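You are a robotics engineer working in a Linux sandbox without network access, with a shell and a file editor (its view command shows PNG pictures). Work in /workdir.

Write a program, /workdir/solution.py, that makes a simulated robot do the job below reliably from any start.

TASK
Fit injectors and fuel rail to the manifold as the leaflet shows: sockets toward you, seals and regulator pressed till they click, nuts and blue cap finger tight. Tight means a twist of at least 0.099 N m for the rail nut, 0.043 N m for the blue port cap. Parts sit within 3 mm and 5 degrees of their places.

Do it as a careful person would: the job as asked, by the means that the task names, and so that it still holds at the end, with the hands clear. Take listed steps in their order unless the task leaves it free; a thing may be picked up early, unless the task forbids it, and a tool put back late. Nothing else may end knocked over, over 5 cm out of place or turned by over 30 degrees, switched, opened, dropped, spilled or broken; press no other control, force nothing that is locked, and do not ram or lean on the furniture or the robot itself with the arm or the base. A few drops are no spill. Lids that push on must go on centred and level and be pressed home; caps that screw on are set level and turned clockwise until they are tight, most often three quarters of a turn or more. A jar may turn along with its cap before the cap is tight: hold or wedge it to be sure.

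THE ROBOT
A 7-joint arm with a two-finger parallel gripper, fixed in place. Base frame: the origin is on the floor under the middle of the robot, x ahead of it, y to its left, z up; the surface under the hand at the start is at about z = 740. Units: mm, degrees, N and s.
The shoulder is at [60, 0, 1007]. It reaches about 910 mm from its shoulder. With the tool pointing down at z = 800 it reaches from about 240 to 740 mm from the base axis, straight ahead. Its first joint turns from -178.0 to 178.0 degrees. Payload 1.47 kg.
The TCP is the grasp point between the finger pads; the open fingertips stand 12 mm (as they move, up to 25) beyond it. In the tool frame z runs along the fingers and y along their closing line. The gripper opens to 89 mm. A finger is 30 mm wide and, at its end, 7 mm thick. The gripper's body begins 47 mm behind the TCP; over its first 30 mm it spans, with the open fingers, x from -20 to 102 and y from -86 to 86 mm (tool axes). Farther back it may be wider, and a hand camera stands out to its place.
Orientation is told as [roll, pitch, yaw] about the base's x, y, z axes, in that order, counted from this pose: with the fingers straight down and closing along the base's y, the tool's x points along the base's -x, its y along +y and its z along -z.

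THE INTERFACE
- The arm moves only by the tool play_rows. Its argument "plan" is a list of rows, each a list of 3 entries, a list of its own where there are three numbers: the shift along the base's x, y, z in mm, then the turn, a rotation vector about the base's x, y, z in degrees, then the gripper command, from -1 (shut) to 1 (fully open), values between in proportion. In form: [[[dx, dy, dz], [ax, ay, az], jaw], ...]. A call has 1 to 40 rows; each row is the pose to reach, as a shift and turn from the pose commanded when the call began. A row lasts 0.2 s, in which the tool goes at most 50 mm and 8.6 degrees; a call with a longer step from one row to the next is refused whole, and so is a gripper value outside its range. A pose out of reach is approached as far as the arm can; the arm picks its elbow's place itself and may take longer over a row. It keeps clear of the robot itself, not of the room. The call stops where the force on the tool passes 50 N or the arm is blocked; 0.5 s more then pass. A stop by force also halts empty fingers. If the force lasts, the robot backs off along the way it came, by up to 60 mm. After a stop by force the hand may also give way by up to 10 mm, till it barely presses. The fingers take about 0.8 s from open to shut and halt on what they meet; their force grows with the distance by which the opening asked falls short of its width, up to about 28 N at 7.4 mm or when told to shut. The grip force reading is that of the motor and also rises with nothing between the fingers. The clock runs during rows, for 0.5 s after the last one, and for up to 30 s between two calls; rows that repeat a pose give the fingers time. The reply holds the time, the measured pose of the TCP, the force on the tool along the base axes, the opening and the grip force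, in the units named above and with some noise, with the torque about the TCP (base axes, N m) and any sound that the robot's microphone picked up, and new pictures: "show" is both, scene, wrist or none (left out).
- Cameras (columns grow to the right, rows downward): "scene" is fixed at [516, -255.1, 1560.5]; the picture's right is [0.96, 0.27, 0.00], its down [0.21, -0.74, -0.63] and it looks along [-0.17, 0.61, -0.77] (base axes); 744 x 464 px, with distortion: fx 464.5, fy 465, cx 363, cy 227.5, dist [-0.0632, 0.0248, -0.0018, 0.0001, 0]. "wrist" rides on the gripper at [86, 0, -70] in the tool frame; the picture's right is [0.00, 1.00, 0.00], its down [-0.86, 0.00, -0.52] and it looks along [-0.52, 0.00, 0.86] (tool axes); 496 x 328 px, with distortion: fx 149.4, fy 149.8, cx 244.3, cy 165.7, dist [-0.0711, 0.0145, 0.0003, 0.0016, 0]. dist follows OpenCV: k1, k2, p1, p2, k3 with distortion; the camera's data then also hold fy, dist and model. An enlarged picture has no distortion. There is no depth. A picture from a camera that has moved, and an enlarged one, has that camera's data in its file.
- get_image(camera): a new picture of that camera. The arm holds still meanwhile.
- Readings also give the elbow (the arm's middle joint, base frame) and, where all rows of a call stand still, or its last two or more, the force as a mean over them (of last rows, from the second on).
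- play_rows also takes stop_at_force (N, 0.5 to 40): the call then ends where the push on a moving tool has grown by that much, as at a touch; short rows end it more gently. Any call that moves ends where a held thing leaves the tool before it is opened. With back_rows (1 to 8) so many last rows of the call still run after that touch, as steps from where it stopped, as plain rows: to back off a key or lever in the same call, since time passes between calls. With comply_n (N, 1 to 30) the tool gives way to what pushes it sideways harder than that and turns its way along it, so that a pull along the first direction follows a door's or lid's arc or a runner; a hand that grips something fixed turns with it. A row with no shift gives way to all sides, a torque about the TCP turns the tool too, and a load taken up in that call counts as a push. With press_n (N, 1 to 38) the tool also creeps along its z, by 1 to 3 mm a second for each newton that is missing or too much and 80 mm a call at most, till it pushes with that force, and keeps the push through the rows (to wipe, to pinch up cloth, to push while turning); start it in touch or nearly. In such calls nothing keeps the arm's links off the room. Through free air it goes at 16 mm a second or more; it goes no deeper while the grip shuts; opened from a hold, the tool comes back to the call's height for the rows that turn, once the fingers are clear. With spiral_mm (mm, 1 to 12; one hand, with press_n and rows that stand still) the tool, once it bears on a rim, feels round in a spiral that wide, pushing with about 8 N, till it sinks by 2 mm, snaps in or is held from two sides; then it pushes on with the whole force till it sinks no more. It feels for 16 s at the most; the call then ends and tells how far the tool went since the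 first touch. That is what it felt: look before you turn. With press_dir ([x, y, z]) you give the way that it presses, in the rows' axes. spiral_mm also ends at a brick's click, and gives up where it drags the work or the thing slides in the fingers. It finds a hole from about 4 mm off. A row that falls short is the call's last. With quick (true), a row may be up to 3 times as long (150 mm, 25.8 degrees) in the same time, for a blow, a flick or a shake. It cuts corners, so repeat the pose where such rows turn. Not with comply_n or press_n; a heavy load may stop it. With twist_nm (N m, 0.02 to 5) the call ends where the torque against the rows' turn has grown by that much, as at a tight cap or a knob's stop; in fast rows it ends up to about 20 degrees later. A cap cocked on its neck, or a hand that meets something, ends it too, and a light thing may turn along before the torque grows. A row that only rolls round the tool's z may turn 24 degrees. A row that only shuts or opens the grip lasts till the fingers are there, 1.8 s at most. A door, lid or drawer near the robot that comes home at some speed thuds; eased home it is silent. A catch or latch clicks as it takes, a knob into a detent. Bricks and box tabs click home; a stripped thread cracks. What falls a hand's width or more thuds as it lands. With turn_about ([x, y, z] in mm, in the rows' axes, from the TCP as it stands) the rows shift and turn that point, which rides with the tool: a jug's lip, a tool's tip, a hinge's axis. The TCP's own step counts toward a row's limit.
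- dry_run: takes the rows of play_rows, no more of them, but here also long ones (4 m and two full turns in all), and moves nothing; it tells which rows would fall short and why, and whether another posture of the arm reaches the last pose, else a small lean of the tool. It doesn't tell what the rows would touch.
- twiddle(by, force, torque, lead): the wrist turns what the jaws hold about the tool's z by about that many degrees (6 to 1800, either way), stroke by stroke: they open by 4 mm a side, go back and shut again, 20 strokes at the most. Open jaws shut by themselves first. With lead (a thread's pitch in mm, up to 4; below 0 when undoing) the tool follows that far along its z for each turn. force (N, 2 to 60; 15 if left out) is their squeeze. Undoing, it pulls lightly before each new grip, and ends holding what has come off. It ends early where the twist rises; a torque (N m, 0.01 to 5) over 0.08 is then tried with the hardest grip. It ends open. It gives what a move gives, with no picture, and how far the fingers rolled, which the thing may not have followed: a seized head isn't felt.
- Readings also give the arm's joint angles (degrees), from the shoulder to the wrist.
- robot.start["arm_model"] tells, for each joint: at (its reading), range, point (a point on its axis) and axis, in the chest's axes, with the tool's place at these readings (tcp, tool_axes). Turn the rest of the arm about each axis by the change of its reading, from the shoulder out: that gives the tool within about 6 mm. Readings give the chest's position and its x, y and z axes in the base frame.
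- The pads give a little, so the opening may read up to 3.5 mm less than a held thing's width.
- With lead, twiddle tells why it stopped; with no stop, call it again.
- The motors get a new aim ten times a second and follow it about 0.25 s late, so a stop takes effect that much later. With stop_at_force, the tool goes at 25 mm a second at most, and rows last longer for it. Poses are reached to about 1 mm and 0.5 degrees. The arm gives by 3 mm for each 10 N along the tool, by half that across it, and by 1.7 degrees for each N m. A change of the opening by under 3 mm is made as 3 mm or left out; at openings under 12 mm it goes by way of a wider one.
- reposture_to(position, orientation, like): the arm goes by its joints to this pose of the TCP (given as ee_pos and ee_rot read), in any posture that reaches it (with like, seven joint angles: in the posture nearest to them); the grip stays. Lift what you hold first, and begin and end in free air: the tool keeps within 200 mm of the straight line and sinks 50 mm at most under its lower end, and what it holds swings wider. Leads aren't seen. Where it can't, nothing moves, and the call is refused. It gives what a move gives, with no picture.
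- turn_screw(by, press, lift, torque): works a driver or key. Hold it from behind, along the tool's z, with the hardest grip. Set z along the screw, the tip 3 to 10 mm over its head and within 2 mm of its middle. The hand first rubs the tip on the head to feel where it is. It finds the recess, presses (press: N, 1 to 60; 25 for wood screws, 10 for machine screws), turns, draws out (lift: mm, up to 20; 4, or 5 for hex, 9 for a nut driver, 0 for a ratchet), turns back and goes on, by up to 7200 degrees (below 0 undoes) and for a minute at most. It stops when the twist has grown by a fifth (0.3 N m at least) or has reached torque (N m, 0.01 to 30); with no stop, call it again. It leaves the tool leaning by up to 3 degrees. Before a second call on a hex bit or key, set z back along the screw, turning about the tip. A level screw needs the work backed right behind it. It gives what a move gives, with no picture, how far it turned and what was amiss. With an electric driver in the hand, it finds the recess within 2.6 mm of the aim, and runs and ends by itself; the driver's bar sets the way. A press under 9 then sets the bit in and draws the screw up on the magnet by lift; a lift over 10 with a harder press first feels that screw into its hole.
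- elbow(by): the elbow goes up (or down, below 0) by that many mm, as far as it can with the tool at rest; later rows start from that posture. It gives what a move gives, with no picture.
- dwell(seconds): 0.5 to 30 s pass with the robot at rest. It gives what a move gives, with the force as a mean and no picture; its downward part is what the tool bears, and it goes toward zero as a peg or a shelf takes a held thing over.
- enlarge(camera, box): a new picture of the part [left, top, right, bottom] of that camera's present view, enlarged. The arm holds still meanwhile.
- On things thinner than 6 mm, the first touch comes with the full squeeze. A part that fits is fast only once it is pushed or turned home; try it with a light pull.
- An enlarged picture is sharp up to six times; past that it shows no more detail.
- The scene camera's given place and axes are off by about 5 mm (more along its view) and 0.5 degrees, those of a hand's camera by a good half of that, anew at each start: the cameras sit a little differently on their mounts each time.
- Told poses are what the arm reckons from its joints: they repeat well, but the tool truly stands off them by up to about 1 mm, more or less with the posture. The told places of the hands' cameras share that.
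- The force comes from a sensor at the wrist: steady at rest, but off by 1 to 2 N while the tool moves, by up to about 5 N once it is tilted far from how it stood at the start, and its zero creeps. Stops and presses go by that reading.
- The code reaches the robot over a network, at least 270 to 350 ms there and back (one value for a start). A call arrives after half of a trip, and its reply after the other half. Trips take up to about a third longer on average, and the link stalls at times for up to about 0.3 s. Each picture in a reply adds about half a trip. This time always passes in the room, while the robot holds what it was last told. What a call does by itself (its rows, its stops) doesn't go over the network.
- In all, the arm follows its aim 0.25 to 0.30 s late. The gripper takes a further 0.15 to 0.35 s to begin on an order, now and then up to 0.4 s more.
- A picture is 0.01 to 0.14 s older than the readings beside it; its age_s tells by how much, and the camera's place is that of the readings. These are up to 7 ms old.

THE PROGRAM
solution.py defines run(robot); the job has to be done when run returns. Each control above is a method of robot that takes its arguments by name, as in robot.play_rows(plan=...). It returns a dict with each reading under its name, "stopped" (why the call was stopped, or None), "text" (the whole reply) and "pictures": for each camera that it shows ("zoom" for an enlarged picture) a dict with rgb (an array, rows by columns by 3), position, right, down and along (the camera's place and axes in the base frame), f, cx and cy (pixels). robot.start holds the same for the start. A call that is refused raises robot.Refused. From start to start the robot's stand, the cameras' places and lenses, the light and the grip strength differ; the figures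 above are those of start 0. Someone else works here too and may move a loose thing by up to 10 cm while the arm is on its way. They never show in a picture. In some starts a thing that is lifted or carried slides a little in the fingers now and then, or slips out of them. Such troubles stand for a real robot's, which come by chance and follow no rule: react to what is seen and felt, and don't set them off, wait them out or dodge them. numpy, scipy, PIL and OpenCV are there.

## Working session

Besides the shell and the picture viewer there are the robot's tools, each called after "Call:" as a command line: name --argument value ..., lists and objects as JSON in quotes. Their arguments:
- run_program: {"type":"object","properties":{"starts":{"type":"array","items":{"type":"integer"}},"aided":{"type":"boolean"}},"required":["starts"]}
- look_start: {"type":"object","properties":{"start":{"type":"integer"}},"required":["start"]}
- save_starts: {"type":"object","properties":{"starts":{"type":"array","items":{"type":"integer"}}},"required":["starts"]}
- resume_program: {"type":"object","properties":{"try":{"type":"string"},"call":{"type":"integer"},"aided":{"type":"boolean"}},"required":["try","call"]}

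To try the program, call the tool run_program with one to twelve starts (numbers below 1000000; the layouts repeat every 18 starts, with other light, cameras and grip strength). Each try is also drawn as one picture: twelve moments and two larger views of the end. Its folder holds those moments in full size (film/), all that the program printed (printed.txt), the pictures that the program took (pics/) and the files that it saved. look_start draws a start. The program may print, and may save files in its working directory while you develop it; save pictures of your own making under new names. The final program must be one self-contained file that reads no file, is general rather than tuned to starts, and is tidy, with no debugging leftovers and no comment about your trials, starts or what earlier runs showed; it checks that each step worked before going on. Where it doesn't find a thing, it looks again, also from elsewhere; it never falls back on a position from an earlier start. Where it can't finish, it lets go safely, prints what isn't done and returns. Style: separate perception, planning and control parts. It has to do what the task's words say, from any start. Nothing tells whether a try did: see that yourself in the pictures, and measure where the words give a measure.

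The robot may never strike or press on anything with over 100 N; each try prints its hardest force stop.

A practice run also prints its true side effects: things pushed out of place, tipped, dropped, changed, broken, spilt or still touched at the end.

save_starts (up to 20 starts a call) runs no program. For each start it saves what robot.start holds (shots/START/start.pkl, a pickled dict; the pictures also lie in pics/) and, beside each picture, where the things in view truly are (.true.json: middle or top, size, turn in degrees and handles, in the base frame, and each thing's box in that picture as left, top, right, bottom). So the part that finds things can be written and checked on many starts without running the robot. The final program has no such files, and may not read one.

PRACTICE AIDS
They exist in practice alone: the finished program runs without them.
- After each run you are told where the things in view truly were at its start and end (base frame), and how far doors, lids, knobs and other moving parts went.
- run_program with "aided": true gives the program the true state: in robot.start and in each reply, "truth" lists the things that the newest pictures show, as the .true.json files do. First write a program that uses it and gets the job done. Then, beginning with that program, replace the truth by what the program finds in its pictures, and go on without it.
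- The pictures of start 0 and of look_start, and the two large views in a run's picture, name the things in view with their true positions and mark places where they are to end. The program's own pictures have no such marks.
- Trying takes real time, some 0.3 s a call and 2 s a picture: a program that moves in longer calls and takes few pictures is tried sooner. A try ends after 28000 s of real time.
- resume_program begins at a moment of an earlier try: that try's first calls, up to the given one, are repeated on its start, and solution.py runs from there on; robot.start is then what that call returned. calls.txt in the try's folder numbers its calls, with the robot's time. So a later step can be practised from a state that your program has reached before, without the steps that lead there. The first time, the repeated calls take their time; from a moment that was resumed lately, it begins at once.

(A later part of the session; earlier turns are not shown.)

```bash
cd /workdir; cat src/30_view.py src/35_find.py
```

```text
# ======================================================================================
# Perception
# ======================================================================================

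class View:
    """A picture with its camera. `mount` corrects the camera's told pose, and `grey` is how it shows grey things."""

    DIRECTIONS = 16

    def __init__(self, picture, mount=None, grey=1.0):
        self.picture, self.rgb, self.grey = picture, picture["rgb"], grey
        axes = np.array([picture["right"], picture["down"], picture["along"]], float).T
        self.told = Pose(picture["position"], Rotation.from_matrix(axes).as_matrix())
        self.camera = self.told @ (mount or Pose())
        self.focal = np.array([picture["f"], picture.get("fy", picture["f"])], float)
        self.centre = np.array([picture["cx"], picture["cy"]], float)
        self.distortion = picture.get("dist")
        self._slopes = self._edge_maps = None

    def reduced(self, factor):
        """The same view with its pixels merged, `factor` by `factor`."""
        if factor < 2:
            return self
        height, width = np.array(self.rgb.shape[:2]) // factor
        rgb = cv2.resize(self.rgb[:height * factor, :width * factor], (width, height), interpolation=cv2.INTER_AREA)
        (f, fy), (cx, cy) = self.focal / factor, (self.centre + 0.5) / factor - 0.5
        return View(dict(self.picture, rgb=rgb, f=f, fy=fy, cx=cx, cy=cy), self.told.inverse() @ self.camera, self.grey)

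    def project(self, points):
        local = (np.asarray(points, float) - self.camera.place) @ self.camera.axes
        flat = local[..., :2] / np.maximum(local[..., 2:], 1e-3)
        if self.distortion is not None:
            k1, k2, p1, p2, k3 = self.distortion
            x, y = flat[..., 0], flat[..., 1]
            r2 = np.minimum(x * x + y * y, 5.0)
            scale = 1 + r2 * (k1 + r2 * (k2 + r2 * k3))
            flat = np.stack([x * scale + 2 * p1 * x * y + p2 * (r2 + 2 * x * x),
                             y * scale + p1 * (r2 + 2 * y * y) + 2 * p2 * x * y], -1)
        return flat * self.focal + self.centre

    def shows(self, pixels, margin=2):
        height, width = self.rgb.shape[:2]
        return ((pixels >= margin) & (pixels < np.array([width, height]) - 1 - margin)).all(-1)

    def beyond_fingers(self, point):
        """Whether the point shows in the part of the hand camera's view that the fingers leave free."""
        _, down, along = self.camera.inverse() @ point
        return down < 0.06 * along

    def pixels_per_mm(self, point):
        return self.focal[0] / max((self.camera.inverse() @ point)[2], 1.0)

    @staticmethod
    def sample(image, pixels):
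        flat = pixels.reshape(-1, pixels.shape[-2], 2).astype(np.float32)
        values = cv2.remap(image, flat[..., 0], flat[..., 1], cv2.INTER_LINEAR)
        return values.reshape(*pixels.shape[:-1], -1)

    def colours(self, points):
        """The colours at these points; black outside the picture."""
        return self.sample(self.rgb, self.project(points)).astype(float) / self.grey

    @property
    def slopes(self):
        """The picture's gradients along its columns and rows, in units of its grain."""
        if self._slopes is None:
            smooth = cv2.GaussianBlur(np.sqrt(self.rgb.astype(np.float32) + 6), (0, 0), 0.9)
            slopes = [cv2.Sobel(smooth, cv2.CV_32F, *order, ksize=1) for order in ((1, 0), (0, 1))]
            grain = np.percentile(np.linalg.norm(slopes[0], axis=2), 40) + 0.02
            self._slopes = [slope / np.float32(grain) for slope in slopes]
        return self._slopes

    def edge_strength(self, pixels, normals):
        """How much more the colour changes across an edge with these normals than along it."""
        du, dv = (self.sample(slope, pixels) for slope in self.slopes)
        across = np.linalg.norm(du * normals[..., :1] + dv * normals[..., 1:], axis=-1)
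        along = np.linalg.norm(dv * normals[..., :1] - du * normals[..., 1:], axis=-1)
        return across, along

    @property
    def edge_maps(self):
        """For each of some directions, a map from 0 to 1 of the edges with that normal."""
        if self._edge_maps is None:
            du, dv = self.slopes
            uu, uv, vv = (du * du).sum(2), (du * dv).sum(2), (dv * dv).sum(2)
            maps = []
            for angle in np.arange(self.DIRECTIONS) * np.pi / self.DIRECTIONS:
                cos, sin = np.float32(np.cos(angle)), np.float32(np.sin(angle))
                across = np.maximum(uu * cos * cos + 2 * uv * cos * sin + vv * sin * sin, 0)
                excess = np.maximum(np.sqrt(across) - np.sqrt(np.maximum(uu + vv - across, 0)) - 0.5, 0)
                edges = excess / (excess + 4)
                edges[[0, -1]] = edges[:, [0, -1]] = 0
                maps.append(edges)
            self._edge_maps = np.array(maps)
        return self._edge_maps


@dataclass
class Sighting:
    """A shape's fitted pose, with the share of its edges that were found there."""
    pose: Pose
    view: View
    support: float = 0.0
    evidence: float = 0.0   # grows with the edges that were found and shrinks with those that were not


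def projected_outline(view, shape, pose, blocked=None):
    """The shape's edge points that the view shows: in the shape's frame, as pixels, and their normals."""
    hides = None if blocked is None else lambda sight: blocked(pose @ sight)
    points, tangents = shape.outline(pose.inverse() @ view.camera.place, hides)
    pixels = view.project(pose @ points)
    along = unit(view.project(pose @ (points + 0.05 * tangents)) - pixels)
    return points, pixels, np.stack([along[:, 1], -along[:, 0]], 1)


def slide_outline(view, shape, pose, shifts, blocked=None):
    """How well the shape's outline lies on the picture's edges at each of these shifts."""
    points, pixels, normals = projected_outline(view, shape, pose, blocked)
    shown = np.flatnonzero(view.shows(pixels))
    if len(shown) < 10:
        return np.zeros(len(shifts))
    shown = shown[::max(1, len(shown) // 250)]
    points, normals = pose @ points[shown], normals[shown]
    direction = np.round(np.arctan2(normals[:, 1], normals[:, 0]) / np.pi * View.DIRECTIONS)
    direction = direction.astype(int) % View.DIRECTIONS
    maps, scores = view.edge_maps, []
    for batch in np.array_split(shifts, len(shifts) // 2000 + 1):
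        pixels = np.round(view.project(points + batch[:, None])).astype(int)
        columns = np.clip(pixels[..., 0], 0, maps.shape[2] - 1)
        rows = np.clip(pixels[..., 1], 0, maps.shape[1] - 1)
        scores.append(maps[direction, rows, columns].mean(1))
    return np.concatenate(scores)


def search(view, shape, guesses, reach, blocked=None):
    """The best pose among the guesses, each slid by up to `reach` along its own axes."""
    best, best_score = guesses[0], -1.0
    for guess in guesses:
        step = 1.2 / view.pixels_per_mm(guess.place)
        steps = [np.linspace(-r, r, 2 * int(np.ceil(r / step)) + 1) for r in reach]
        shifts = np.stack(np.meshgrid(*steps), -1).reshape(-1, 3) @ guess.axes.T
        scores = slide_outline(view, shape, guess, shifts, blocked)
        if scores.max() > best_score:
            best, best_score = guess.shifted(shifts[scores.argmax()]), scores.max()
    return best


def nearest_edges(view, pixels, normals, reach):
    """Along each normal: the offset of the strongest edge within reach, and whether it is a clear one."""
    offsets = np.arange(-reach, reach + 0.01, 0.25)
    across, along = view.edge_strength(pixels + offsets[:, None, None] * normals, normals)
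    peak, index = across.argmax(0), np.arange(len(pixels))
    strength = across[peak, index]
    clear = (peak > 0) & (peak < len(offsets) - 1) & (strength > 2.5) & (strength > 1.6 * along[peak, index])
    weights = np.maximum(across - 0.7 * strength, 0) * (np.abs(offsets[:, None] - offsets[peak]) < 1.6)
    return (weights * offsets[:, None]).sum(0) / (weights.sum(0) + 1e-9), clear


def refine(views, shape, pose, freedom, blocked=None):
    """Fits the pose to the edges in the views. `freedom` tells how far each of x, y, z, rx, ry, rz may go."""
    freedom = np.array(freedom, float)
    free, start, values = freedom > 0, pose, np.zeros(6)

    def posed(free_values):
        values[free] = free_values
        return start @ Pose.of(*values)

    for reach in (3.0, 2.5, 2.0, 2.0):
        matches, shown, close = [], 0, 0
        for view in views:
            points, pixels, normals = projected_outline(view, shape, pose, blocked)
            inside = view.shows(pixels, 4)
            if inside.sum() < 25:
                return Sighting(pose, views[0])
            points, pixels, normals = points[inside], pixels[inside], normals[inside]
            offsets, clear = nearest_edges(view, pixels, normals, reach)
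            matches.append((view, points[clear], (pixels + offsets[:, None] * normals)[clear], normals[clear]))
            shown += len(points)
            close += np.sum(clear & (np.abs(offsets) < 1.0))

        def misfit(free_values):
            moved = posed(free_values)
            gaps = [((v.project(moved @ p) - edges) * n).sum(1) for v, p, edges, n in matches]
            return np.concatenate(gaps + [0.5 * free_values / freedom[free]])

        pose = posed(least_squares(misfit, values[free], loss="cauchy", f_scale=0.5, max_nfev=12).x)
    return Sighting(pose, views[0], close / shown, close - 0.4 * (shown - close))


def locate(view, shape, guesses, reach, freedom=(3, 3, 0, 0, 0, 0), blocked=None):
    return refine([view], shape, search(view, shape, guesses, reach, blocked), freedom, blocked)


# Colours as (log red/green, log green/blue), how far each of the two may stray,
# and the least and most brightness against the picture's median.
TINTS = {
    "wood": ((0.24, 0.36), (0.10, 0.13), (0.3, 9)),
    "grey": ((0.0, 0.03), (0.09, 0.12), (0.3, 9)),
    "steel": ((0.01, 0.04), (0.07, 0.08), (0.6, 9)),
    "cream": ((0.045, 0.12), (0.06, 0.06), (1.0, 9)),
    "black": ((0.06, 0.08), (0.13, 0.14), (0.05, 0.68)),
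    "yellow": ((0.17, 1.25), (0.09, 0.28), (0.5, 9)),
    "gold": ((0.215, 0.85), (0.09, 0.17), (0.4, 9)),
    "red": ((1.03, -0.02), (0.3, 0.15), (0.3, 9)),
    "blue": ((-0.24, -0.47), (0.12, 0.13), (0.6, 9)),
}
LEAST_KIT_SCORE = 0.42
LEAST_CONTRAST = 0.16
LEAST_SUPPORT = 0.33
SURE_SUPPORT = 0.6
SURE_EVIDENCE = 25.0


def tint_match(view, points, name):
    """From 0 to 1: how well the picture's colours at the points match the tint, whatever the light."""
    middle, spread, (darkest, brightest) = TINTS[name]
    colours = view.colours(points).astype(np.float32)
    logs = np.log(colours + 8)
    stray = (logs[..., :2] - logs[..., 1:] - np.float32(middle)) / np.float32(spread)
    brightness = colours.max(-1) / np.median(view.rgb.max(-1))
    return np.exp(-0.5 * (stray ** 2).sum(-1)) * ((brightness > darkest) & (brightness < brightest))


def level_grid(xs, ys, height):
    return np.stack(np.meshgrid(xs, ys, [height]), -1)[:, :, 0]


def contrast_kernel(inside, outside):
    return (inside / inside.sum() - outside / outside.sum()).astype(np.float32)


def find_kit(view):
    """The manifold's rough pose, as a grey block on a wooden board; None if nothing fits that well."""
    cell, board_top = 6.0, TABLE_HEIGHT + BOARD_THICKNESS
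    axis, window = np.arange(-960, 960, cell), np.arange(-60, 61) * cell
    maps = [(tint_match(view, level_grid(axis, axis, board_top + height), name) > 0.25).astype(np.float32)
            for name, height in (("wood", 0), ("grey", 45))]
    best, best_score = None, LEAST_KIT_SCORE
    for heading in range(0, 360, 2):
        points = Pose.of(rz=-heading) @ level_grid(window, window, 0)
        board, manifold = BOARD.covers(points), FOOTPRINT.covers(points)
        bare, around = board & ~manifold, BOARD.covers(points, 30) & ~board
        kernels = contrast_kernel(bare, around), contrast_kernel(manifold, bare)
        scores = sum(cv2.filter2D(m, -1, k) for m, k in zip(maps, kernels)) / 2
        row, column = np.unravel_index(scores.argmax(), scores.shape)
        if scores[row, column] > best_score:
            best, best_score = Pose.of(axis[column], axis[row], board_top, rz=heading), scores[row, column]
    return best


def find_seat_row(view, rough):
    guesses = [rough @ Pose.of(z=z, rz=rz) for z in (0, -8, 8) for rz in np.arange(-4, 4.1, 1.0)]
    return locate(view, SEAT_ROW, guesses, (35, 35, 0), (3, 3, 5, 0, 0, 2))


def grey_of(view, manifold):
    """The colour in which the view shows the manifold's grey, at a brightness of 1."""
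    patch = level_grid(range(-140, 141, 5), range(PLENUM_Y - 15, PLENUM_Y + 15, 5), PLENUM_TOP)
    colours = view.colours(manifold @ patch).reshape(-1, 3) + 1
    return np.median(colours / colours[:, 1:2], axis=0)


def fit_mount(sightings):
    """From sightings of one landmark in several tool poses: the camera's true mount and the landmark's place."""
    first = sightings[0].pose.place
    pixels = [sighting.view.project(sighting.pose.place) for sighting in sightings]

    def misfit(values):
        place, gaps = first + values[6:], []
        for sighting, pixel in zip(sightings, pixels):
            view = sighting.view
            view.camera = view.told @ Pose.of(*values[:6])
            gaps.append((view.project(place) - pixel) / view.pixels_per_mm(place) / 0.15)
        return np.concatenate(gaps + [values[:6] / [2, 2, 2, 0.3, 0.3, 0.3]])

    values = least_squares(misfit, np.zeros(9), loss="soft_l1", f_scale=2).x
    return Pose.of(*values[:6]), first + values[6:]


def calibrate_mount(views, seat):
    """From views of one seat: the camera's true mount, the seat's place, and how many views bear these out."""
    mount, clear = Pose(), []
    for reach, heights in ((18, (0, -5, 5)), (2, (0,)), (1, (0,))):
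        guesses = [seat.raised(height) for height in heights]
        sightings = [locate(view, SEAT, guesses, (reach, reach, 0), (3, 3, 5, 0, 0, 0)) for view in views]
        clear = [sighting for sighting in sightings if sighting.support > 0.55]
        if len(clear) < 4:
            break
        mount, place = fit_mount(clear)
        seat = Pose(place, seat.axes)
        for view in views:
            view.camera = view.told @ mount
    return mount, seat.place, len(clear)


def face_kernel(part, heading):
    """Weights on a level grid that reward the part's tint on its face and nowhere round it."""
    size = int((part.face.x[1] + part.face.radius + 10) / part.grain)
    points = Pose.of(rz=-heading) @ level_grid(*[np.arange(-size, size + 1) * part.grain] * 2, 0)
    face = part.face.covers(points) & (np.linalg.norm(points[..., :2], axis=-1) >= part.hole)
    return contrast_kernel(face, part.face.covers(points, 9) & ~part.face.covers(points, 3))


def tinted_spots(view, part, middle, reach):
    """Poses within reach of the middle at which the part's face seems to show, and how much it stands out there."""
    axis = np.arange(-reach, reach, part.grain)
    match = tint_match(view, middle @ level_grid(axis, axis, part.face_height), part.tint)
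    headings = range(0, 180, 2) if part is RAIL else [0]
    kernels = [face_kernel(part, heading) for heading in headings]
    scores = np.array([cv2.filter2D(match, -1, kernel, borderType=cv2.BORDER_CONSTANT) for kernel in kernels])
    best = scores.max(0)
    peaks = (best > LEAST_CONTRAST) & (best == cv2.dilate(best, np.ones(kernels[0].shape, np.uint8)))
    return [(middle @ Pose.of(axis[column], axis[row], part.face_height, rz=headings[scores[:, row, column].argmax()]),
             float(best[row, column])) for row, column in np.argwhere(peaks)]


def spots_under(view, face, height, manifold):
    """Poses on the ground, and on the manifold, over which a face of this height would show where `face` does."""
    sight, levels = face.place - view.camera.place, np.arange(round(SEAT_TOP), -BOARD_THICKNESS - 1.0, -1)
    rises = manifold.place[2] + levels + height - face.place[2]
    spots = face.place + np.outer(rises / sight[2], sight) - height * UP
    hits = [screen_of(blocks, -0.1)(manifold.inverse() @ spots) for blocks in (GROUND, MANIFOLD)]
    return [Pose(spots[hit.argmax()], face.axes) for hit in hits if hit.any()]


def in_plain_view(view, shape, pose, blocked):
    """Whether the picture holds nearly all of the shape, with little in front of it."""
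    whole = projected_outline(view, shape, pose)[1]
    return view.shows(projected_outline(view, shape, pose, blocked)[1]).sum() > 0.7 * len(whole)


def identify(view, part, reposes, face, manifold, blocked, reach=6.0):
    """Sightings of the part whose face shows near `face`, one for each of the reposes, the likeliest first."""
    coarse = view.reduced(int(view.pixels_per_mm(face.place) / 1.2))
    sightings, slide = [], reach * part.grain * (1 - UP)
    for repose in reposes:
        shape = Posed(part.shape, repose.pose)
        turns = [half + angle for half in (0, 180) for angle in (-1.5, 0, 1.5)] if part is RAIL else repose.turns
        freedom = (3, 3, 0, 0, 0, 10 * (len(turns) > 1))
        for spot in spots_under(view, face, repose.height, manifold):
            if in_plain_view(view, shape, spot, blocked):
                guesses = [spot @ Pose.of(rz=angle) for angle in turns]
                sighting = max((locate(coarse, shape, guesses[first:first + 6], slide, freedom, blocked)
                                for first in range(0, len(guesses), 6)), key=lambda sighting: sighting.evidence)
                if coarse is not view:
                    sighting = locate(view, shape, [sighting.pose], (1, 1, 0), freedom, blocked)
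                sightings.append(replace(sighting, pose=sighting.pose @ repose.pose))
    return sorted(sightings, key=lambda sighting: -sighting.evidence * (1 + (sighting.pose.lean < 1)))


def find_on_slot(view, slot, pose, blocked):
    """Sightings of the slot's part near this pose: as deep in as it rests, and only just entered."""
    part = slot.part
    turns = [0] if part is RAIL else part.turns
    return [locate(view, part.shape, [pose.raised(height) @ Pose.of(rz=angle) for angle in turns], (6, 6, 0),
                   (3, 3, 0, 0, 0, 10 * bool(part.grip_turns)), blocked) for height in (0, slot.entry - slot.rest)]


def measure(views, part, roughs, blocked, may_lean):
    """The part's pose from two views, starting from rough sightings in the first; None if it is not borne out."""
    fits = []
    for rough in (sighting.pose for sighting in roughs):
        sight = views[0].camera.place - rough @ (part.top / 2 * UP)
        rises = np.outer(np.arange(-8, 16, 0.5), sight / sight[2])
        propped = rough.shifted(rises[slide_outline(views[1], part.shape, rough, rises, blocked).argmax()])
        tilt = 3 * (1 < rough.lean < 179 or (may_lean and part.top > 20))
        freedom = (3, 3, 2, tilt, tilt, 5 * bool(part.grip_turns))
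        fits += [refine(views, part.shape, pose, freedom, blocked) for pose in (rough, propped)]
    best = max(fits, key=lambda sighting: sighting.evidence, default=None)
    return best if best and best.support > LEAST_SUPPORT else None


def recognise(views, part, face, manifold, blocked):
    """From two views, the pose of a loose part whose face is thought to be near `face`; None if it is not there."""
    roughs, best = [], None
    for reposes in (part.standing, part.fallen, part.propped):
        roughs += identify(views[0], part, reposes, face, manifold, blocked, 10.0)[:3]
        best = measure(views, part, roughs, blocked, may_lean=False)
        if best and best.support > SURE_SUPPORT:
            break
    return best


def find_loose(view, middle, part, reposes, manifold, blocked):
    """Sightings of the parts of this kind round the middle; the evidence for each counts its tint in."""
    sightings = []
    for face, contrast in tinted_spots(view, part, middle, 230):
        found = view.beyond_fingers(face.place) and identify(view, part, reposes, face, manifold, blocked)
        if found and found[0].support > LEAST_SUPPORT:
            weight = min(contrast / part.contrast, 1) ** 2
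            sightings.append(replace(found[0], evidence=weight * found[0].evidence))
    return sightings


def novelty(pairs, points):
    """From 0.25 to 1: how much the points' colours differ between the views of a pair, both taken from one spot."""
    changes = [np.abs(np.log((view.colours(points) + 8) / (earlier.colours(points) + 8))).mean()
               for view, earlier in pairs if view.shows(view.project(points)).all()]
    return np.clip(max(changes, default=1.0) / 0.4, 0.25, 1.0)


def locate_load(view, tool, part, held, opening):
    """Fits a part, last known at the pose `held` in the tool's frame, to the view of it between the fingers.

    One view tells little of the distance, so a slide across the fingers is believed only where it fits far better.
    """
    pads = Pose((fingertip_reach(opening) - 5) * UP)
    fingers = screen_of([block.carried(tool) for block in finger_blocks(opening + 1)])
    tilt = 4 * (part.top > 20)
    guesses = [tool @ pads @ Pose.of(ry=angle) for angle in range(-2 * tilt, 2 * tilt + 1, 2)]
    if part is RAIL:
        shape = Posed(RAIL_EARS, pads.inverse() @ held)
        best = locate(view, shape, guesses, (5, 1, 0), (2, 0.5, 0, 0, tilt, 0), fingers)
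    else:
        shares = {1.0, min(opening / part.width, 1.0)} if part.soft else {1.0}
        shapes = [Posed(part.shape, pads.inverse() @ held, share) for share in shares]
        fits = [(locate(view, shape, guesses, (0, 1, 6), (0, 0.5, 2, 0, tilt, 0), fingers), shape) for shape in shapes]
        best, shape = max(fits, key=lambda fit: fit[0].support)
        across = refine([view], shape, best.pose, (2, 0.5, 2, 0, tilt, 0), fingers)
        if across.support > best.support + 0.12:
            best = across
    return replace(best, pose=tool.inverse() @ best.pose @ shape.pose)
```

```bash
cd /workdir; cat src/40_plan.py
```

```text
# ======================================================================================
# Planning
# ======================================================================================

SNUG_GAP = 0.5


class Mishap(Exception):
    """A step cannot be planned, or went otherwise than planned."""


def required(plan, what):
    if plan is None:
        raise Mishap(f"the hand has no room to {what}")
    return plan


def tool_axes(heading, pitch=0.0, roll=0.0):
    """The tool pointing down with its camera's side at this heading; a pitch swings the fingers that way."""
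    return turn((0, 0, heading - 180)) @ TOOL_DOWN @ turn((roll, pitch, 0))


def azimuth(place):
    return bearing(place - SHOULDER)


def wrist_angle(tool):
    return wrapped(azimuth(tool.place) - tool.heading)


def stretch(tool):
    """How far the wrist has to be from the shoulder."""
    along = tool.axes[:, 2]
    out = tool.place - WRIST_BEHIND * along - SHOULDER
    return float(np.hypot(out @ along, np.linalg.norm(np.cross(out, along)) - WRIST_ASIDE))


def in_reach(tool):
    return LEAST_STRETCH < stretch(tool) < MOST_STRETCH and abs(wrist_angle(tool)) < MOST_WRIST_ANGLE


def strain(tool):
    """How awkward the pose is for the arm."""
    return 0.5 * (wrist_angle(tool) / 120) ** 2 + (max(EASY_STRETCH - stretch(tool), 0) / 70) ** 2


def leaned_into_reach(tool):
    """The pose with the fingers swung away from the robot as far as the arm needs it."""
    axis = turn((0, 0, azimuth(tool.place))) @ (0, -1, 0)
    for angle in range(0, 46, 3):
        leaned = Pose(tool.place, turn(angle * axis) @ tool.axes)
        if stretch(leaned) < MOST_STRETCH:
            return leaned
    raise Mishap("a place is out of reach")


def sweep(start, end, step, turn_step=8.0):
    """Poses along the straight way, after the start; the wrist turns the way that keeps it off its stops."""
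    spin = wrist_angle(start) - wrist_angle(end) + wrapped(azimuth(end.place) - azimuth(start.place))
    shift, tilt = end.place - start.place, turn_between(turn(spin * UP) @ start.axes, end.axes)
    count = int(np.ceil(max(np.linalg.norm(shift) / step, np.linalg.norm(tilt + spin * UP) / turn_step, 1)))
    return [Pose(start.place + share * shift, turn(share * tilt) @ turn(share * spin * UP) @ start.axes)
            for share in np.arange(1, count + 1) / count]


def upper_hull(heights):
    """The indices at which a string drawn taut over the heights rests on them."""
    hull = []
    for index, height in enumerate(heights):
        while len(hull) > 1 and ((heights[hull[-1]] - heights[hull[-2]]) * (index - hull[-2])
                                 <= (height - heights[hull[-2]]) * (hull[-1] - hull[-2]) + 1e-6):
            hull.pop()
        hull.append(index)
    return hull


@dataclass(eq=False)
class Thing:
    """One of the parts, in the base frame or, while it is held, in the tool's."""
    part: Part
    pose: Pose
    slot: Slot | None = None    # the one that it sits on, well or badly

    @property
    def blocks(self):
        return [block.carried(self.pose) for block in self.part.bulk]

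    @property
    def skin(self):
        return self.pose @ self.part.skin

    @property
    def middle(self):
        return self.pose @ (self.part.top / 2 * UP)

    @property
    def upright(self):
        return self.pose.lean < 20

    @property
    def face(self):
        """A level pose at the middle of what it shows from above."""
        repose = self.part.repose(0 if self.upright else self.pose.lean)
        return Pose.of(*(self.pose @ repose.pose.inverse().place + repose.height * UP), rz=self.pose.heading)

    def seen_at(self, pose):
        """The thing at a newly measured pose. The ends of a lying seal look alike, so it keeps its sense."""
        if self.part is SEAL and abs(pose.lean - 90) < 20 and pose.axes[:, 2] @ self.pose.axes[:, 2] < -0.7:
            pose = pose @ Pose.of(z=SEAL.top, rx=180)
        return replace(self, pose=pose)

    def held_by(self, tool):
        """The thing in the tool's frame, once the fingers have brought it to their middle."""
        held = Thing(self.part, tool.inverse() @ self.pose)
        return Thing(self.part, held.pose.shifted((0, -held.middle[1], 0)))

    def sits_at(self, place):
        off = place.inverse() @ self.pose
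        return np.linalg.norm(off.place) < 2.2 and max(off.lean, abs(off.heading) * self.part.keyed) < 4


@dataclass
class Grip:
    tool: Pose
    width: float                # of the thing between the fingers
    opening: float              # of the fingers on their way to it
    cost: float                 # how awkward it is

    @property
    def points(self):
        """What the hand takes up, both open and shut."""
        return np.concatenate([hand_points(self.opening), finger_points(round(self.width))])


@cache
def body_points():
    return np.concatenate([block.skin(7.0) for block in HAND] + [block.skin(22.0) for block in WRIST])


@cache
def finger_points(opening):
    return np.concatenate([block.skin(7.0) for block in finger_blocks(opening)])


def hand_points(opening, load=None):
    return np.concatenate([body_points(), finger_points(round(opening))] + ([load.skin] if load else []))


def fitting_grips(thing, level):
    """The grips from above with which an upright thing can be fitted."""
    part = thing.part
    for pitch, angle in itertools.product([0] if level else range(0, 31, 4), part.grip_turns or range(0, 360, 15)):
        axes = tool_axes(thing.pose.heading + angle, pitch)
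        tips = thing.pose @ (max(part.grip_height, 3 + FINGER_HALF_WIDTH * np.sin(np.radians(pitch))) * UP)
        tool = Pose(tips - fingertip_reach(part.width) * axes[:, 2], axes)
        yield Grip(tool, part.width, part.width + FINGER_ROOM, pitch / 10)


def side_grips(thing):
    """The grips on a thing however it rests, with the fingers closing level: across it, or end to end if it lies."""
    part, lean = thing.part, thing.pose.lean
    if 20 < lean < 160:
        along = bearing(thing.pose.axes[:, 2])
        holds = [(along + angle, *waist) for angle in (0, 180) for waist in part.waists]
        holds += [(along + angle, part.top / 2, part.top) for angle in (90, -90) if 80 < lean < 100]
    else:
        holds = [(thing.pose.heading + angle, *part.waists[0]) for angle in range(0, 360, 30)]
    pitches = range(-MOST_PITCH, MOST_PITCH + 1, 10)
    for (heading, height, width), pitch, aside, depth in itertools.product(holds, pitches, (0, -10, 10), (6, 3)):
        axes = tool_axes(heading, pitch)
        tool = Pose(thing.pose @ (height * UP) + axes @ (aside, 0, depth - fingertip_reach(width)), axes)
        if gaps_between(HAND + finger_blocks(width), thing.held_by(tool).skin).min() > -1.5:
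            cost = abs(pitch) / 100 + abs(aside) / 15 + (6 - depth) / 10
            yield from [Grip(tool, width, width + FINGER_ROOM, cost), Grip(tool, width, width + 5, cost + 1.5)]


def skew_grips(thing):
    """Grips at any heading on as much of a thing as stands out. It may twist in them, but they get it out."""
    for heading, pitch, aside in itertools.product(range(0, 360, 15), (0, -20, 20), (0, -10, 10, -18, 18)):
        axes = tool_axes(heading, pitch)
        tips = Pose(thing.middle + axes @ (aside, 0, 2), axes)
        across, along, deep = (tips.inverse() @ thing.skin).T
        pinched = along[(np.abs(across) < FINGER_HALF_WIDTH) & (deep < 0)]
        if len(pinched) > len(along) / 6:
            width = np.ptp(pinched)
            tool = tips @ Pose((0, pinched.min() + width / 2, -fingertip_reach(width)))
            yield Grip(tool, width, width + 6, 5 + abs(pitch) / 100 + abs(aside) / 10)


def plan_release(load, width):
    """The pitch at which to let the load go on the table, and how awkward that is.

    It is to end on its foot; failing that, at rest as near to upright as can be, to be gripped anew.
    """
    part, pitches = load.part, np.arange(-MOST_PITCH, MOST_PITCH + 1.0)
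    ups = Rotation.from_rotvec(np.outer(pitches, (0, 1, 0)), degrees=True).inv().apply(TOOL_DOWN @ UP)
    leans = np.degrees(np.arccos(np.clip(ups @ load.pose.axes[:, 2], -1, 1)))
    if part.flips:
        leans = np.minimum(leans, 180 - leans)
    foot, tips, body = ((points @ ups.T).min(0) for points in (load.skin, finger_points(round(width)), body_points()))
    fall = np.maximum(foot - tips, 0)
    resting = np.any([abs(leans - lean) < 5 for lean, _ in part.tumbles if lean >= 90 or not part.keyed], axis=0)
    costs = np.select([leans < part.sway + 5, resting], [leans / (part.sway + 5), 2 + (leans / 30) ** 2], np.inf)
    costs = np.where((body > foot - fall + 4) & (fall < 16), costs + fall / 3 + abs(pitches) / 100, np.inf)
    return pitches[costs.argmin()], costs.min()


class Bench:
    """What is known to stand on the bench, and how to get the hand about between it."""

    MARGIN = 14.0
    FREE_HEIGHT = 80.0      # above the board, clear of any loose part wherever it may have been put

    def __init__(self, manifold):
        self.manifold = manifold
        self.loose, self.fitted = [], {}
        self.doubts, self.failed_tools = [], []

    @property
    def perched(self):
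        """The loose things that sit on a slot without being fitted there."""
        return [thing for thing in self.loose if thing.slot]

    @property
    def wanted(self):
        """How many of each part are still to be looked for."""
        return Counter(slot.part for slot in SLOTS if slot not in self.fitted) - Counter(t.part for t in self.perched)

    def take_stock(self, candidates):
        """Takes the best of the candidates (thing, sighting) for the loose parts. Gives the kinds that are in doubt."""
        def credit(candidate):
            thing, sighting = candidate
            return sighting.evidence * np.prod([share for other, share in self.doubts if other.part is thing.part
                                                and np.linalg.norm((other.middle - thing.middle)[:2]) < 20])

        def explained(thing, sighting):
            """Whether what was seen may belong to a thing that is known already."""
            sight = thing.middle + np.outer(np.arange(-30, 150, 2), unit(sighting.view.camera.place - thing.middle))
            return self.coincides(thing) or screen_of(self.blocks(fixtures=()))(sight).any()

        self.loose, wanted, doubtful = self.perched, self.wanted, self.wanted
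        for candidate in sorted(candidates, key=credit, reverse=True):
            thing = candidate[0]
            if wanted[thing.part] and not explained(*candidate):
                self.loose.append(thing)
                wanted[thing.part] -= 1
                doubtful[thing.part] -= credit(candidate) > SURE_EVIDENCE
        return list(+doubtful)

    def coincides(self, thing, without=None):
        """Whether the thing would be where another one is."""
        return any(gaps_between(self.blocks(fixtures=(), without=without), thing.middle) < 3)

    def on_manifold(self, thing, margin=0.0):
        return FOOTPRINT.carried(self.manifold).covers(thing.middle, margin)

    def has_room_for(self, thing, without):
        inside_manifold = any(gaps_between(self.blocks(MANIFOLD, ()), thing.skin) < -5.5)
        return thing.slot or not (inside_manifold or self.coincides(thing, without))

    def doubt(self, thing, share):
        """Forgets the thing; what is seen in its place from now on keeps this share of its credit."""
        self.loose.remove(thing)
        self.doubts.append((thing, share))

    def choose(self, part):
        """The loose part to take next: one that is in the way on the manifold, else the nearest upright one."""
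        def order(thing):
            return not self.on_manifold(thing, 20), not thing.upright, np.linalg.norm(thing.pose.place[:2])

        things = [thing for thing in self.loose if thing.part is part]
        if not things:
            raise Mishap(f"no {part.name} is found")
        return min(things, key=order)

    def blocks(self, fixtures=FIXTURES, things=None, without=None):
        things = [*self.loose, *self.fitted.values()] if things is None else things
        return ([block.carried(self.manifold) for block in fixtures]
                + [block for thing in things if thing is not without for block in thing.blocks])

    def screen(self, **selection):
        return screen_of(self.blocks(**selection), margin=1.5)

    def lifted(self, tool, points, blocks=None):
        """The pose, raised as far as its points need to be in free air."""
        points = tool @ points
        rise = max(self.manifold.place[2] + self.FREE_HEIGHT - points[:, 2].min(), 0)
        for block in blocks or self.blocks():
            below = block.heights[1] + self.MARGIN - points[:, 2]
            low = below > rise
            if low.any():
                rise = np.max(below[low][block.covers(points[low], self.MARGIN)], initial=rise)
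        return tool.raised(rise)

    def route(self, start, goal, points):
        """Straight up into free air, across no higher than need be, and straight down to the goal."""
        blocks = self.blocks()
        way = [self.lifted(pose, points, blocks) for pose in [start, *sweep(start, goal, 20.0, 10.0)]]
        return [way[index] for index in upper_hull([pose.place[2] for pose in way])] + [goal]

    def stations(self, place, axes, points, height):
        """Two poses to look from: with the camera over the place, and with the fingertips over it."""
        over = Pose(place + height * UP - fingertip_reach(0) * axes[:, 2], axes)
        aside = over.shifted(-CAMERA_PLACE[0] * unit(axes[:, 0] * (1, 1, 0)))
        return [self.lifted(leaned_into_reach(self.lifted(tool, points)), points) for tool in (aside, over)]

    def least_crowded(self, options, without=None, least_gap=SNUG_GAP):
        """Of the options (key, tool, points, cost), the key that is best with its room counted in, if any fits."""
        blocks, best, least = self.blocks(without=without), None, np.inf
        for key, tool, points, cost in sorted(options, key=lambda option: option[3]):
            cost += strain(tool) + 3 * sum(tool.near(other) for other in self.failed_tools)
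            if cost < least and in_reach(tool):
                gaps = gaps_between(blocks, tool @ points)
                cost += np.exp(-gaps / 6).sum() + 8 * (gaps.min() < SNUG_GAP)
                if gaps.min() > least_gap and cost < least and in_reach(self.lifted(tool, points, blocks)):
                    best, least = key, cost
        return best

    def plan_grip(self, thing, level):
        """A grip with which to fit the thing, if it offers one; `level` rules out any pitch."""
        grips = fitting_grips(thing, level) if thing.upright and not thing.slot else []
        return self.least_crowded([(grip, grip.tool, grip.points, grip.cost) for grip in grips], thing)

    def plan_rescue(self, thing):
        """A grip with which to get the thing out, and to set it right as far as that can be done in one go."""
        grips = [*side_grips(thing), *skew_grips(thing), *(fitting_grips(thing, level=False) if thing.upright else [])]
        options = [(grip, grip.tool, grip.points, grip.cost + plan_release(thing.held_by(grip.tool), grip.width)[1])
                   for grip in grips]
        return self.least_crowded(options, thing, least_gap=-1.5)

    def plan_parking(self, load, width):
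        """A pose for the load on a spare spot; if it stands there, it faces as it has to."""
        points, pitch, options = hand_points(width + FINGER_ROOM, load), plan_release(load, width)[0], []
        for spot, angle in itertools.product(SPARE_SPOTS, range(0, 360, 30)):
            tool = Pose(axes=tool_axes(angle, pitch))
            tool = tool.shifted(spot - tool @ load.middle * (1, 1, 0)).raised(1 - (tool @ points)[:, 2].min())
            rest, spot = tool @ load.pose, self.manifold @ spot
            cost = abs(stretch(Pose(spot, TOOL_DOWN)) - 460) / 100 + abs(rest.heading) / 60 * load.part.keyed
            cost += 4 * any(np.linalg.norm(thing.middle - spot) < 35 for thing, _ in self.doubts)
            options.append((self.manifold @ rest, self.manifold @ tool, points, cost))
        return required(self.least_crowded(options), f"set the {load.part.name} aside")

    def plan_setting(self, target, load, opening):
        """The target, turned as suits the hand if the part may face any way."""
        if load.part.keyed:
            return target
        turned = [target @ Pose.of(rz=angle) for angle in range(0, 360, 15)]
        options = [(pose, pose @ load.pose.inverse(), hand_points(opening), 0.0) for pose in turned]
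        return required(self.least_crowded(options), f"set the {load.part.name} in")

    def plan_press(self, thing, snap):
        """The tool pointing down with its fingertips on the thing, turned as it has the most room."""
        place = thing.pose @ (snap.height * UP) + fingertip_reach(snap.opening) * UP
        tools = [Pose(place, tool_axes(self.manifold.heading + angle)) for angle in range(0, 360, 15)]
        options = [(tool, tool, hand_points(snap.opening), 0.0) for tool in tools]
        return required(self.least_crowded(options, thing), f"press the {thing.part.name}")
```

```bash
cd /workdir; cat src/50_arm.py
```

```text
# ======================================================================================
# Control
# ======================================================================================

class Arm:
    """Moves the tool to poses in the base frame, keeping track of the pose it was last told."""

    GIVE_ALONG, GIVE_ACROSS = 0.6, 0.35     # mm of command for each newton
    JOLT = 14.0                             # a rise of the force in one step of a push that ends the step

    def __init__(self, robot):
        self.robot, self.reading = robot, robot.start
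        self.offset = np.zeros(3)
        self.aim = self.told
        self.asked_opening = FULL_OPENING
        self.clicked = False    # whether a push fit was heard to go home, and not to come out again
        self.fell_short = False

    @property
    def told(self):
        axes = Rotation.from_euler("xyz", self.reading["ee_rot"], degrees=True).as_matrix()
        return Pose(self.reading["ee_pos"], axes @ TOOL_DOWN)

    @property
    def pose(self):
        """The tool's pose as the hand camera's data have it."""
        return self.told.shifted(self.offset)

    @property
    def goal(self):
        return self.aim.shifted(self.offset)

    @property
    def opening(self):
        return self.reading["grip_width"]

    @property
    def force(self):
        return np.array(self.reading.get("mean force", self.reading["ft_force"]))

    @property
    def squeezing(self):
        """Whether the fingers are halted by something between them."""
        return self.opening > 5.0 and self.reading["grip_force"] > 1.0

    @property
    def contorted(self):
        """Whether the arm has fallen short of a goal, or has rolled far out of its usual posture."""
        _, _, upper_arm, _, forearm, _, _ = self.reading["joint angles"]
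        return self.fell_short or abs(upper_arm) > 70 or abs(forearm) > 90

    def ask(self, control, **arguments):
        try:
            return control(**arguments)
        except self.robot.Refused as refusal:
            raise Mishap(f"the robot refuses a call: {refusal}") from refusal

    def _call(self, control, **arguments):
        self.reading = self.ask(control, **arguments)
        heard = " ".join(re.findall(r"^heard:.*", self.reading["text"], re.MULTILINE))
        for sound in re.findall(r"snap|pop", heard):
            self.clicked = sound == "snap"

    def _path(self, goals, step):
        ends = [self.aim] + [goal.shifted(-self.offset) for goal in goals]
        return [pose for start, end in zip(ends, ends[1:]) for pose in sweep(start, end, step)]

    def _play(self, poses, **options):
        """Plays the poses as rows, in as many calls as it takes. False where a call was stopped."""
        jaw = 2 * self.asked_opening / FULL_OPENING - 1
        while poses:
            rows = [[(pose.place - self.aim.place).tolist(), turn_between(self.aim.axes, pose.axes).tolist(), jaw]
                    for pose in poses[:40]]
            rows = list(itertools.takewhile(lambda row: np.linalg.norm(row[1]) < 155, rows))
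            self._call(self.robot.play_rows, plan=rows, **options)
            if self.reading["stopped"]:
                self.aim = self.told
                return False
            self.aim, poses = poses[len(rows) - 1], poses[len(rows):]
        return True

    def move(self, *goals, step=36.0):
        """Goes through free air to each goal in turn, and comes to rest at the last."""
        for _ in range(2):
            poses = self._path([goal for goal in goals for _ in range(2)], step)
            if not self._play(poses):
                raise Mishap(f"a move was stopped: {self.reading['stopped']}")
            lag, twist = self.told.place - self.aim.place, turn_between(self.aim.axes, self.told.axes)
            if np.linalg.norm(lag) < 2.0 and np.linalg.norm(twist) < 0.8:
                self.aim = Pose(self.aim.place + 0.25 * lag, turn(0.25 * twist) @ self.aim.axes)
                return
            self.aim, goals = self.told, goals[-1:]
        if np.linalg.norm(lag) > 4.0:
            self.fell_short = True
            raise Mishap("the arm does not get to its goal")

    def swing_to(self, goal):
        """Goes to the goal by the joints, into a posture with the elbow up."""
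        angles = Rotation.from_matrix(goal.axes @ TOOL_DOWN).as_euler("xyz", degrees=True)
        joints = [azimuth(goal.place), 0, 0, 100, 0, 80, wrist_angle(goal)]
        try:
            self._call(self.robot.reposture_to, position=goal.place.tolist(), orientation=angles.tolist(), like=joints)
        except Mishap:
            height = max(self.goal.place[2], goal.place[2])
            self.move(self.goal.at_height(height), goal.at_height(height))
        self.aim, self.fell_short = self.told, False
        self.move(goal)

    def touch(self, goal, force=5.0, step=1.5):
        """Goes straight toward the goal till something is felt. True if it was."""
        poses = self._path([goal], step)
        return not self._play(poses + poses[-1:], stop_at_force=force)

    def push(self, most):
        """Pushes down harder and harder, giving way sideways, then eases off. True if what it bore on gave way."""
        start, zero, clicked = self.told.place[2], self.force, self.clicked
        for _ in range(24):
            force = self.force - zero
            gave_way = (self.clicked and not clicked) or start - self.told.place[2] > 2.5 + force[2] / 20
            if gave_way or force[2] > most:
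                break
            shift = self.GIVE_ACROSS * force
            shift[2] = -np.clip(self.GIVE_ALONG * (most + 1 - force[2]), 1.0, 3.5)
            self._play([self.aim.shifted(shift)] * 3, stop_at_force=self.JOLT)
        self._play(sweep(self.aim, Pose(self.told.place, self.aim.axes), 8.0))
        return gave_way

    def feel_down(self, bottom, force):
        """Goes down, but not past the bottom, till the force takes it no farther. True if it came to bear."""
        for _ in range(5):
            bottom = self.goal.at_height(bottom.place[2])
            if not self.touch(bottom, step=2.0):
                return False
            if not force or not self.push(force):
                break
        return True

    def twiddle(self, angle, thread):
        """Turns what is between the jaws along its thread. Gives the angle turned and whether it went tight."""
        torque = thread.torque if angle > 0 else 3 * thread.torque
        self._call(self.robot.twiddle, by=angle, force=15, torque=torque, lead=np.sign(angle) * thread.pitch)
        text, wrist = self.reading["text"], self.reading["joint angles"][6]
        self.aim, self.asked_opening = self.told, self.opening if angle > 0 else 0.0
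        unwinding = np.linspace(0, wrist - np.clip(wrist, -MOST_WRIST_ANGLE, MOST_WRIST_ANGLE), 5)
        self._play([Pose(self.aim.place, turn(back * UP) @ self.aim.axes) for back in unwinding if back])
        rolled = re.search(r"fingers rolled: (-?[\d.]+)", text)
        return float(rolled.group(1)) if rolled else 0.0, "rose to the torque" in text

    def set_opening(self, opening):
        if abs(opening - self.asked_opening) > 0.5:
            self.asked_opening = float(np.clip(opening, 0, FULL_OPENING))
            if not self._play([self.aim]):
                self._play([self.aim] * 4)


class Eyes:
    """Takes the pictures."""

    MOST_ZOOM = 6.0

    def __init__(self, arm):
        self.arm, self.robot = arm, arm.robot
        self.lens = arm.robot.start["pictures"]["wrist"]
        self.camera_in_tool = Pose(CAMERA_PLACE, arm.told.axes.T @ View(self.lens).told.axes)
        self.mount, self.grey = Pose(), 1.0

    def whole(self, camera):
        picture = self.arm.ask(self.robot.get_image, camera=camera)["pictures"][camera]
        return View(picture, self.mount if camera == "wrist" else None)

    def close_up(self, points, margin=0.0):
        """The hand camera's view, enlarged as far as it still shows the points with a margin round them."""
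        wide = View(self.lens)
        wide.camera = self.arm.pose @ self.camera_in_tool @ self.mount
        around = np.atleast_2d(points)[:, None] + margin * np.concatenate([np.eye(3), -np.eye(3)])
        size = np.array(wide.rgb.shape[1::-1], float)
        pixels = np.clip(wide.project(around.reshape(-1, 3)), 0, size)
        half = size / 2 * np.clip((np.ptp(pixels, axis=0) / size).max(), 1 / self.MOST_ZOOM, 0.95)
        middle = np.clip((pixels.min(0) + pixels.max(0)) / 2, half, size - half)
        box = np.concatenate([middle - half, middle + half]).tolist()
        picture = self.arm.ask(self.robot.enlarge, camera="wrist", box=box)["pictures"]["zoom"]
        view = View(picture, self.mount, self.grey)
        self.arm.offset = view.told.place - self.arm.told @ CAMERA_PLACE
        return view
```

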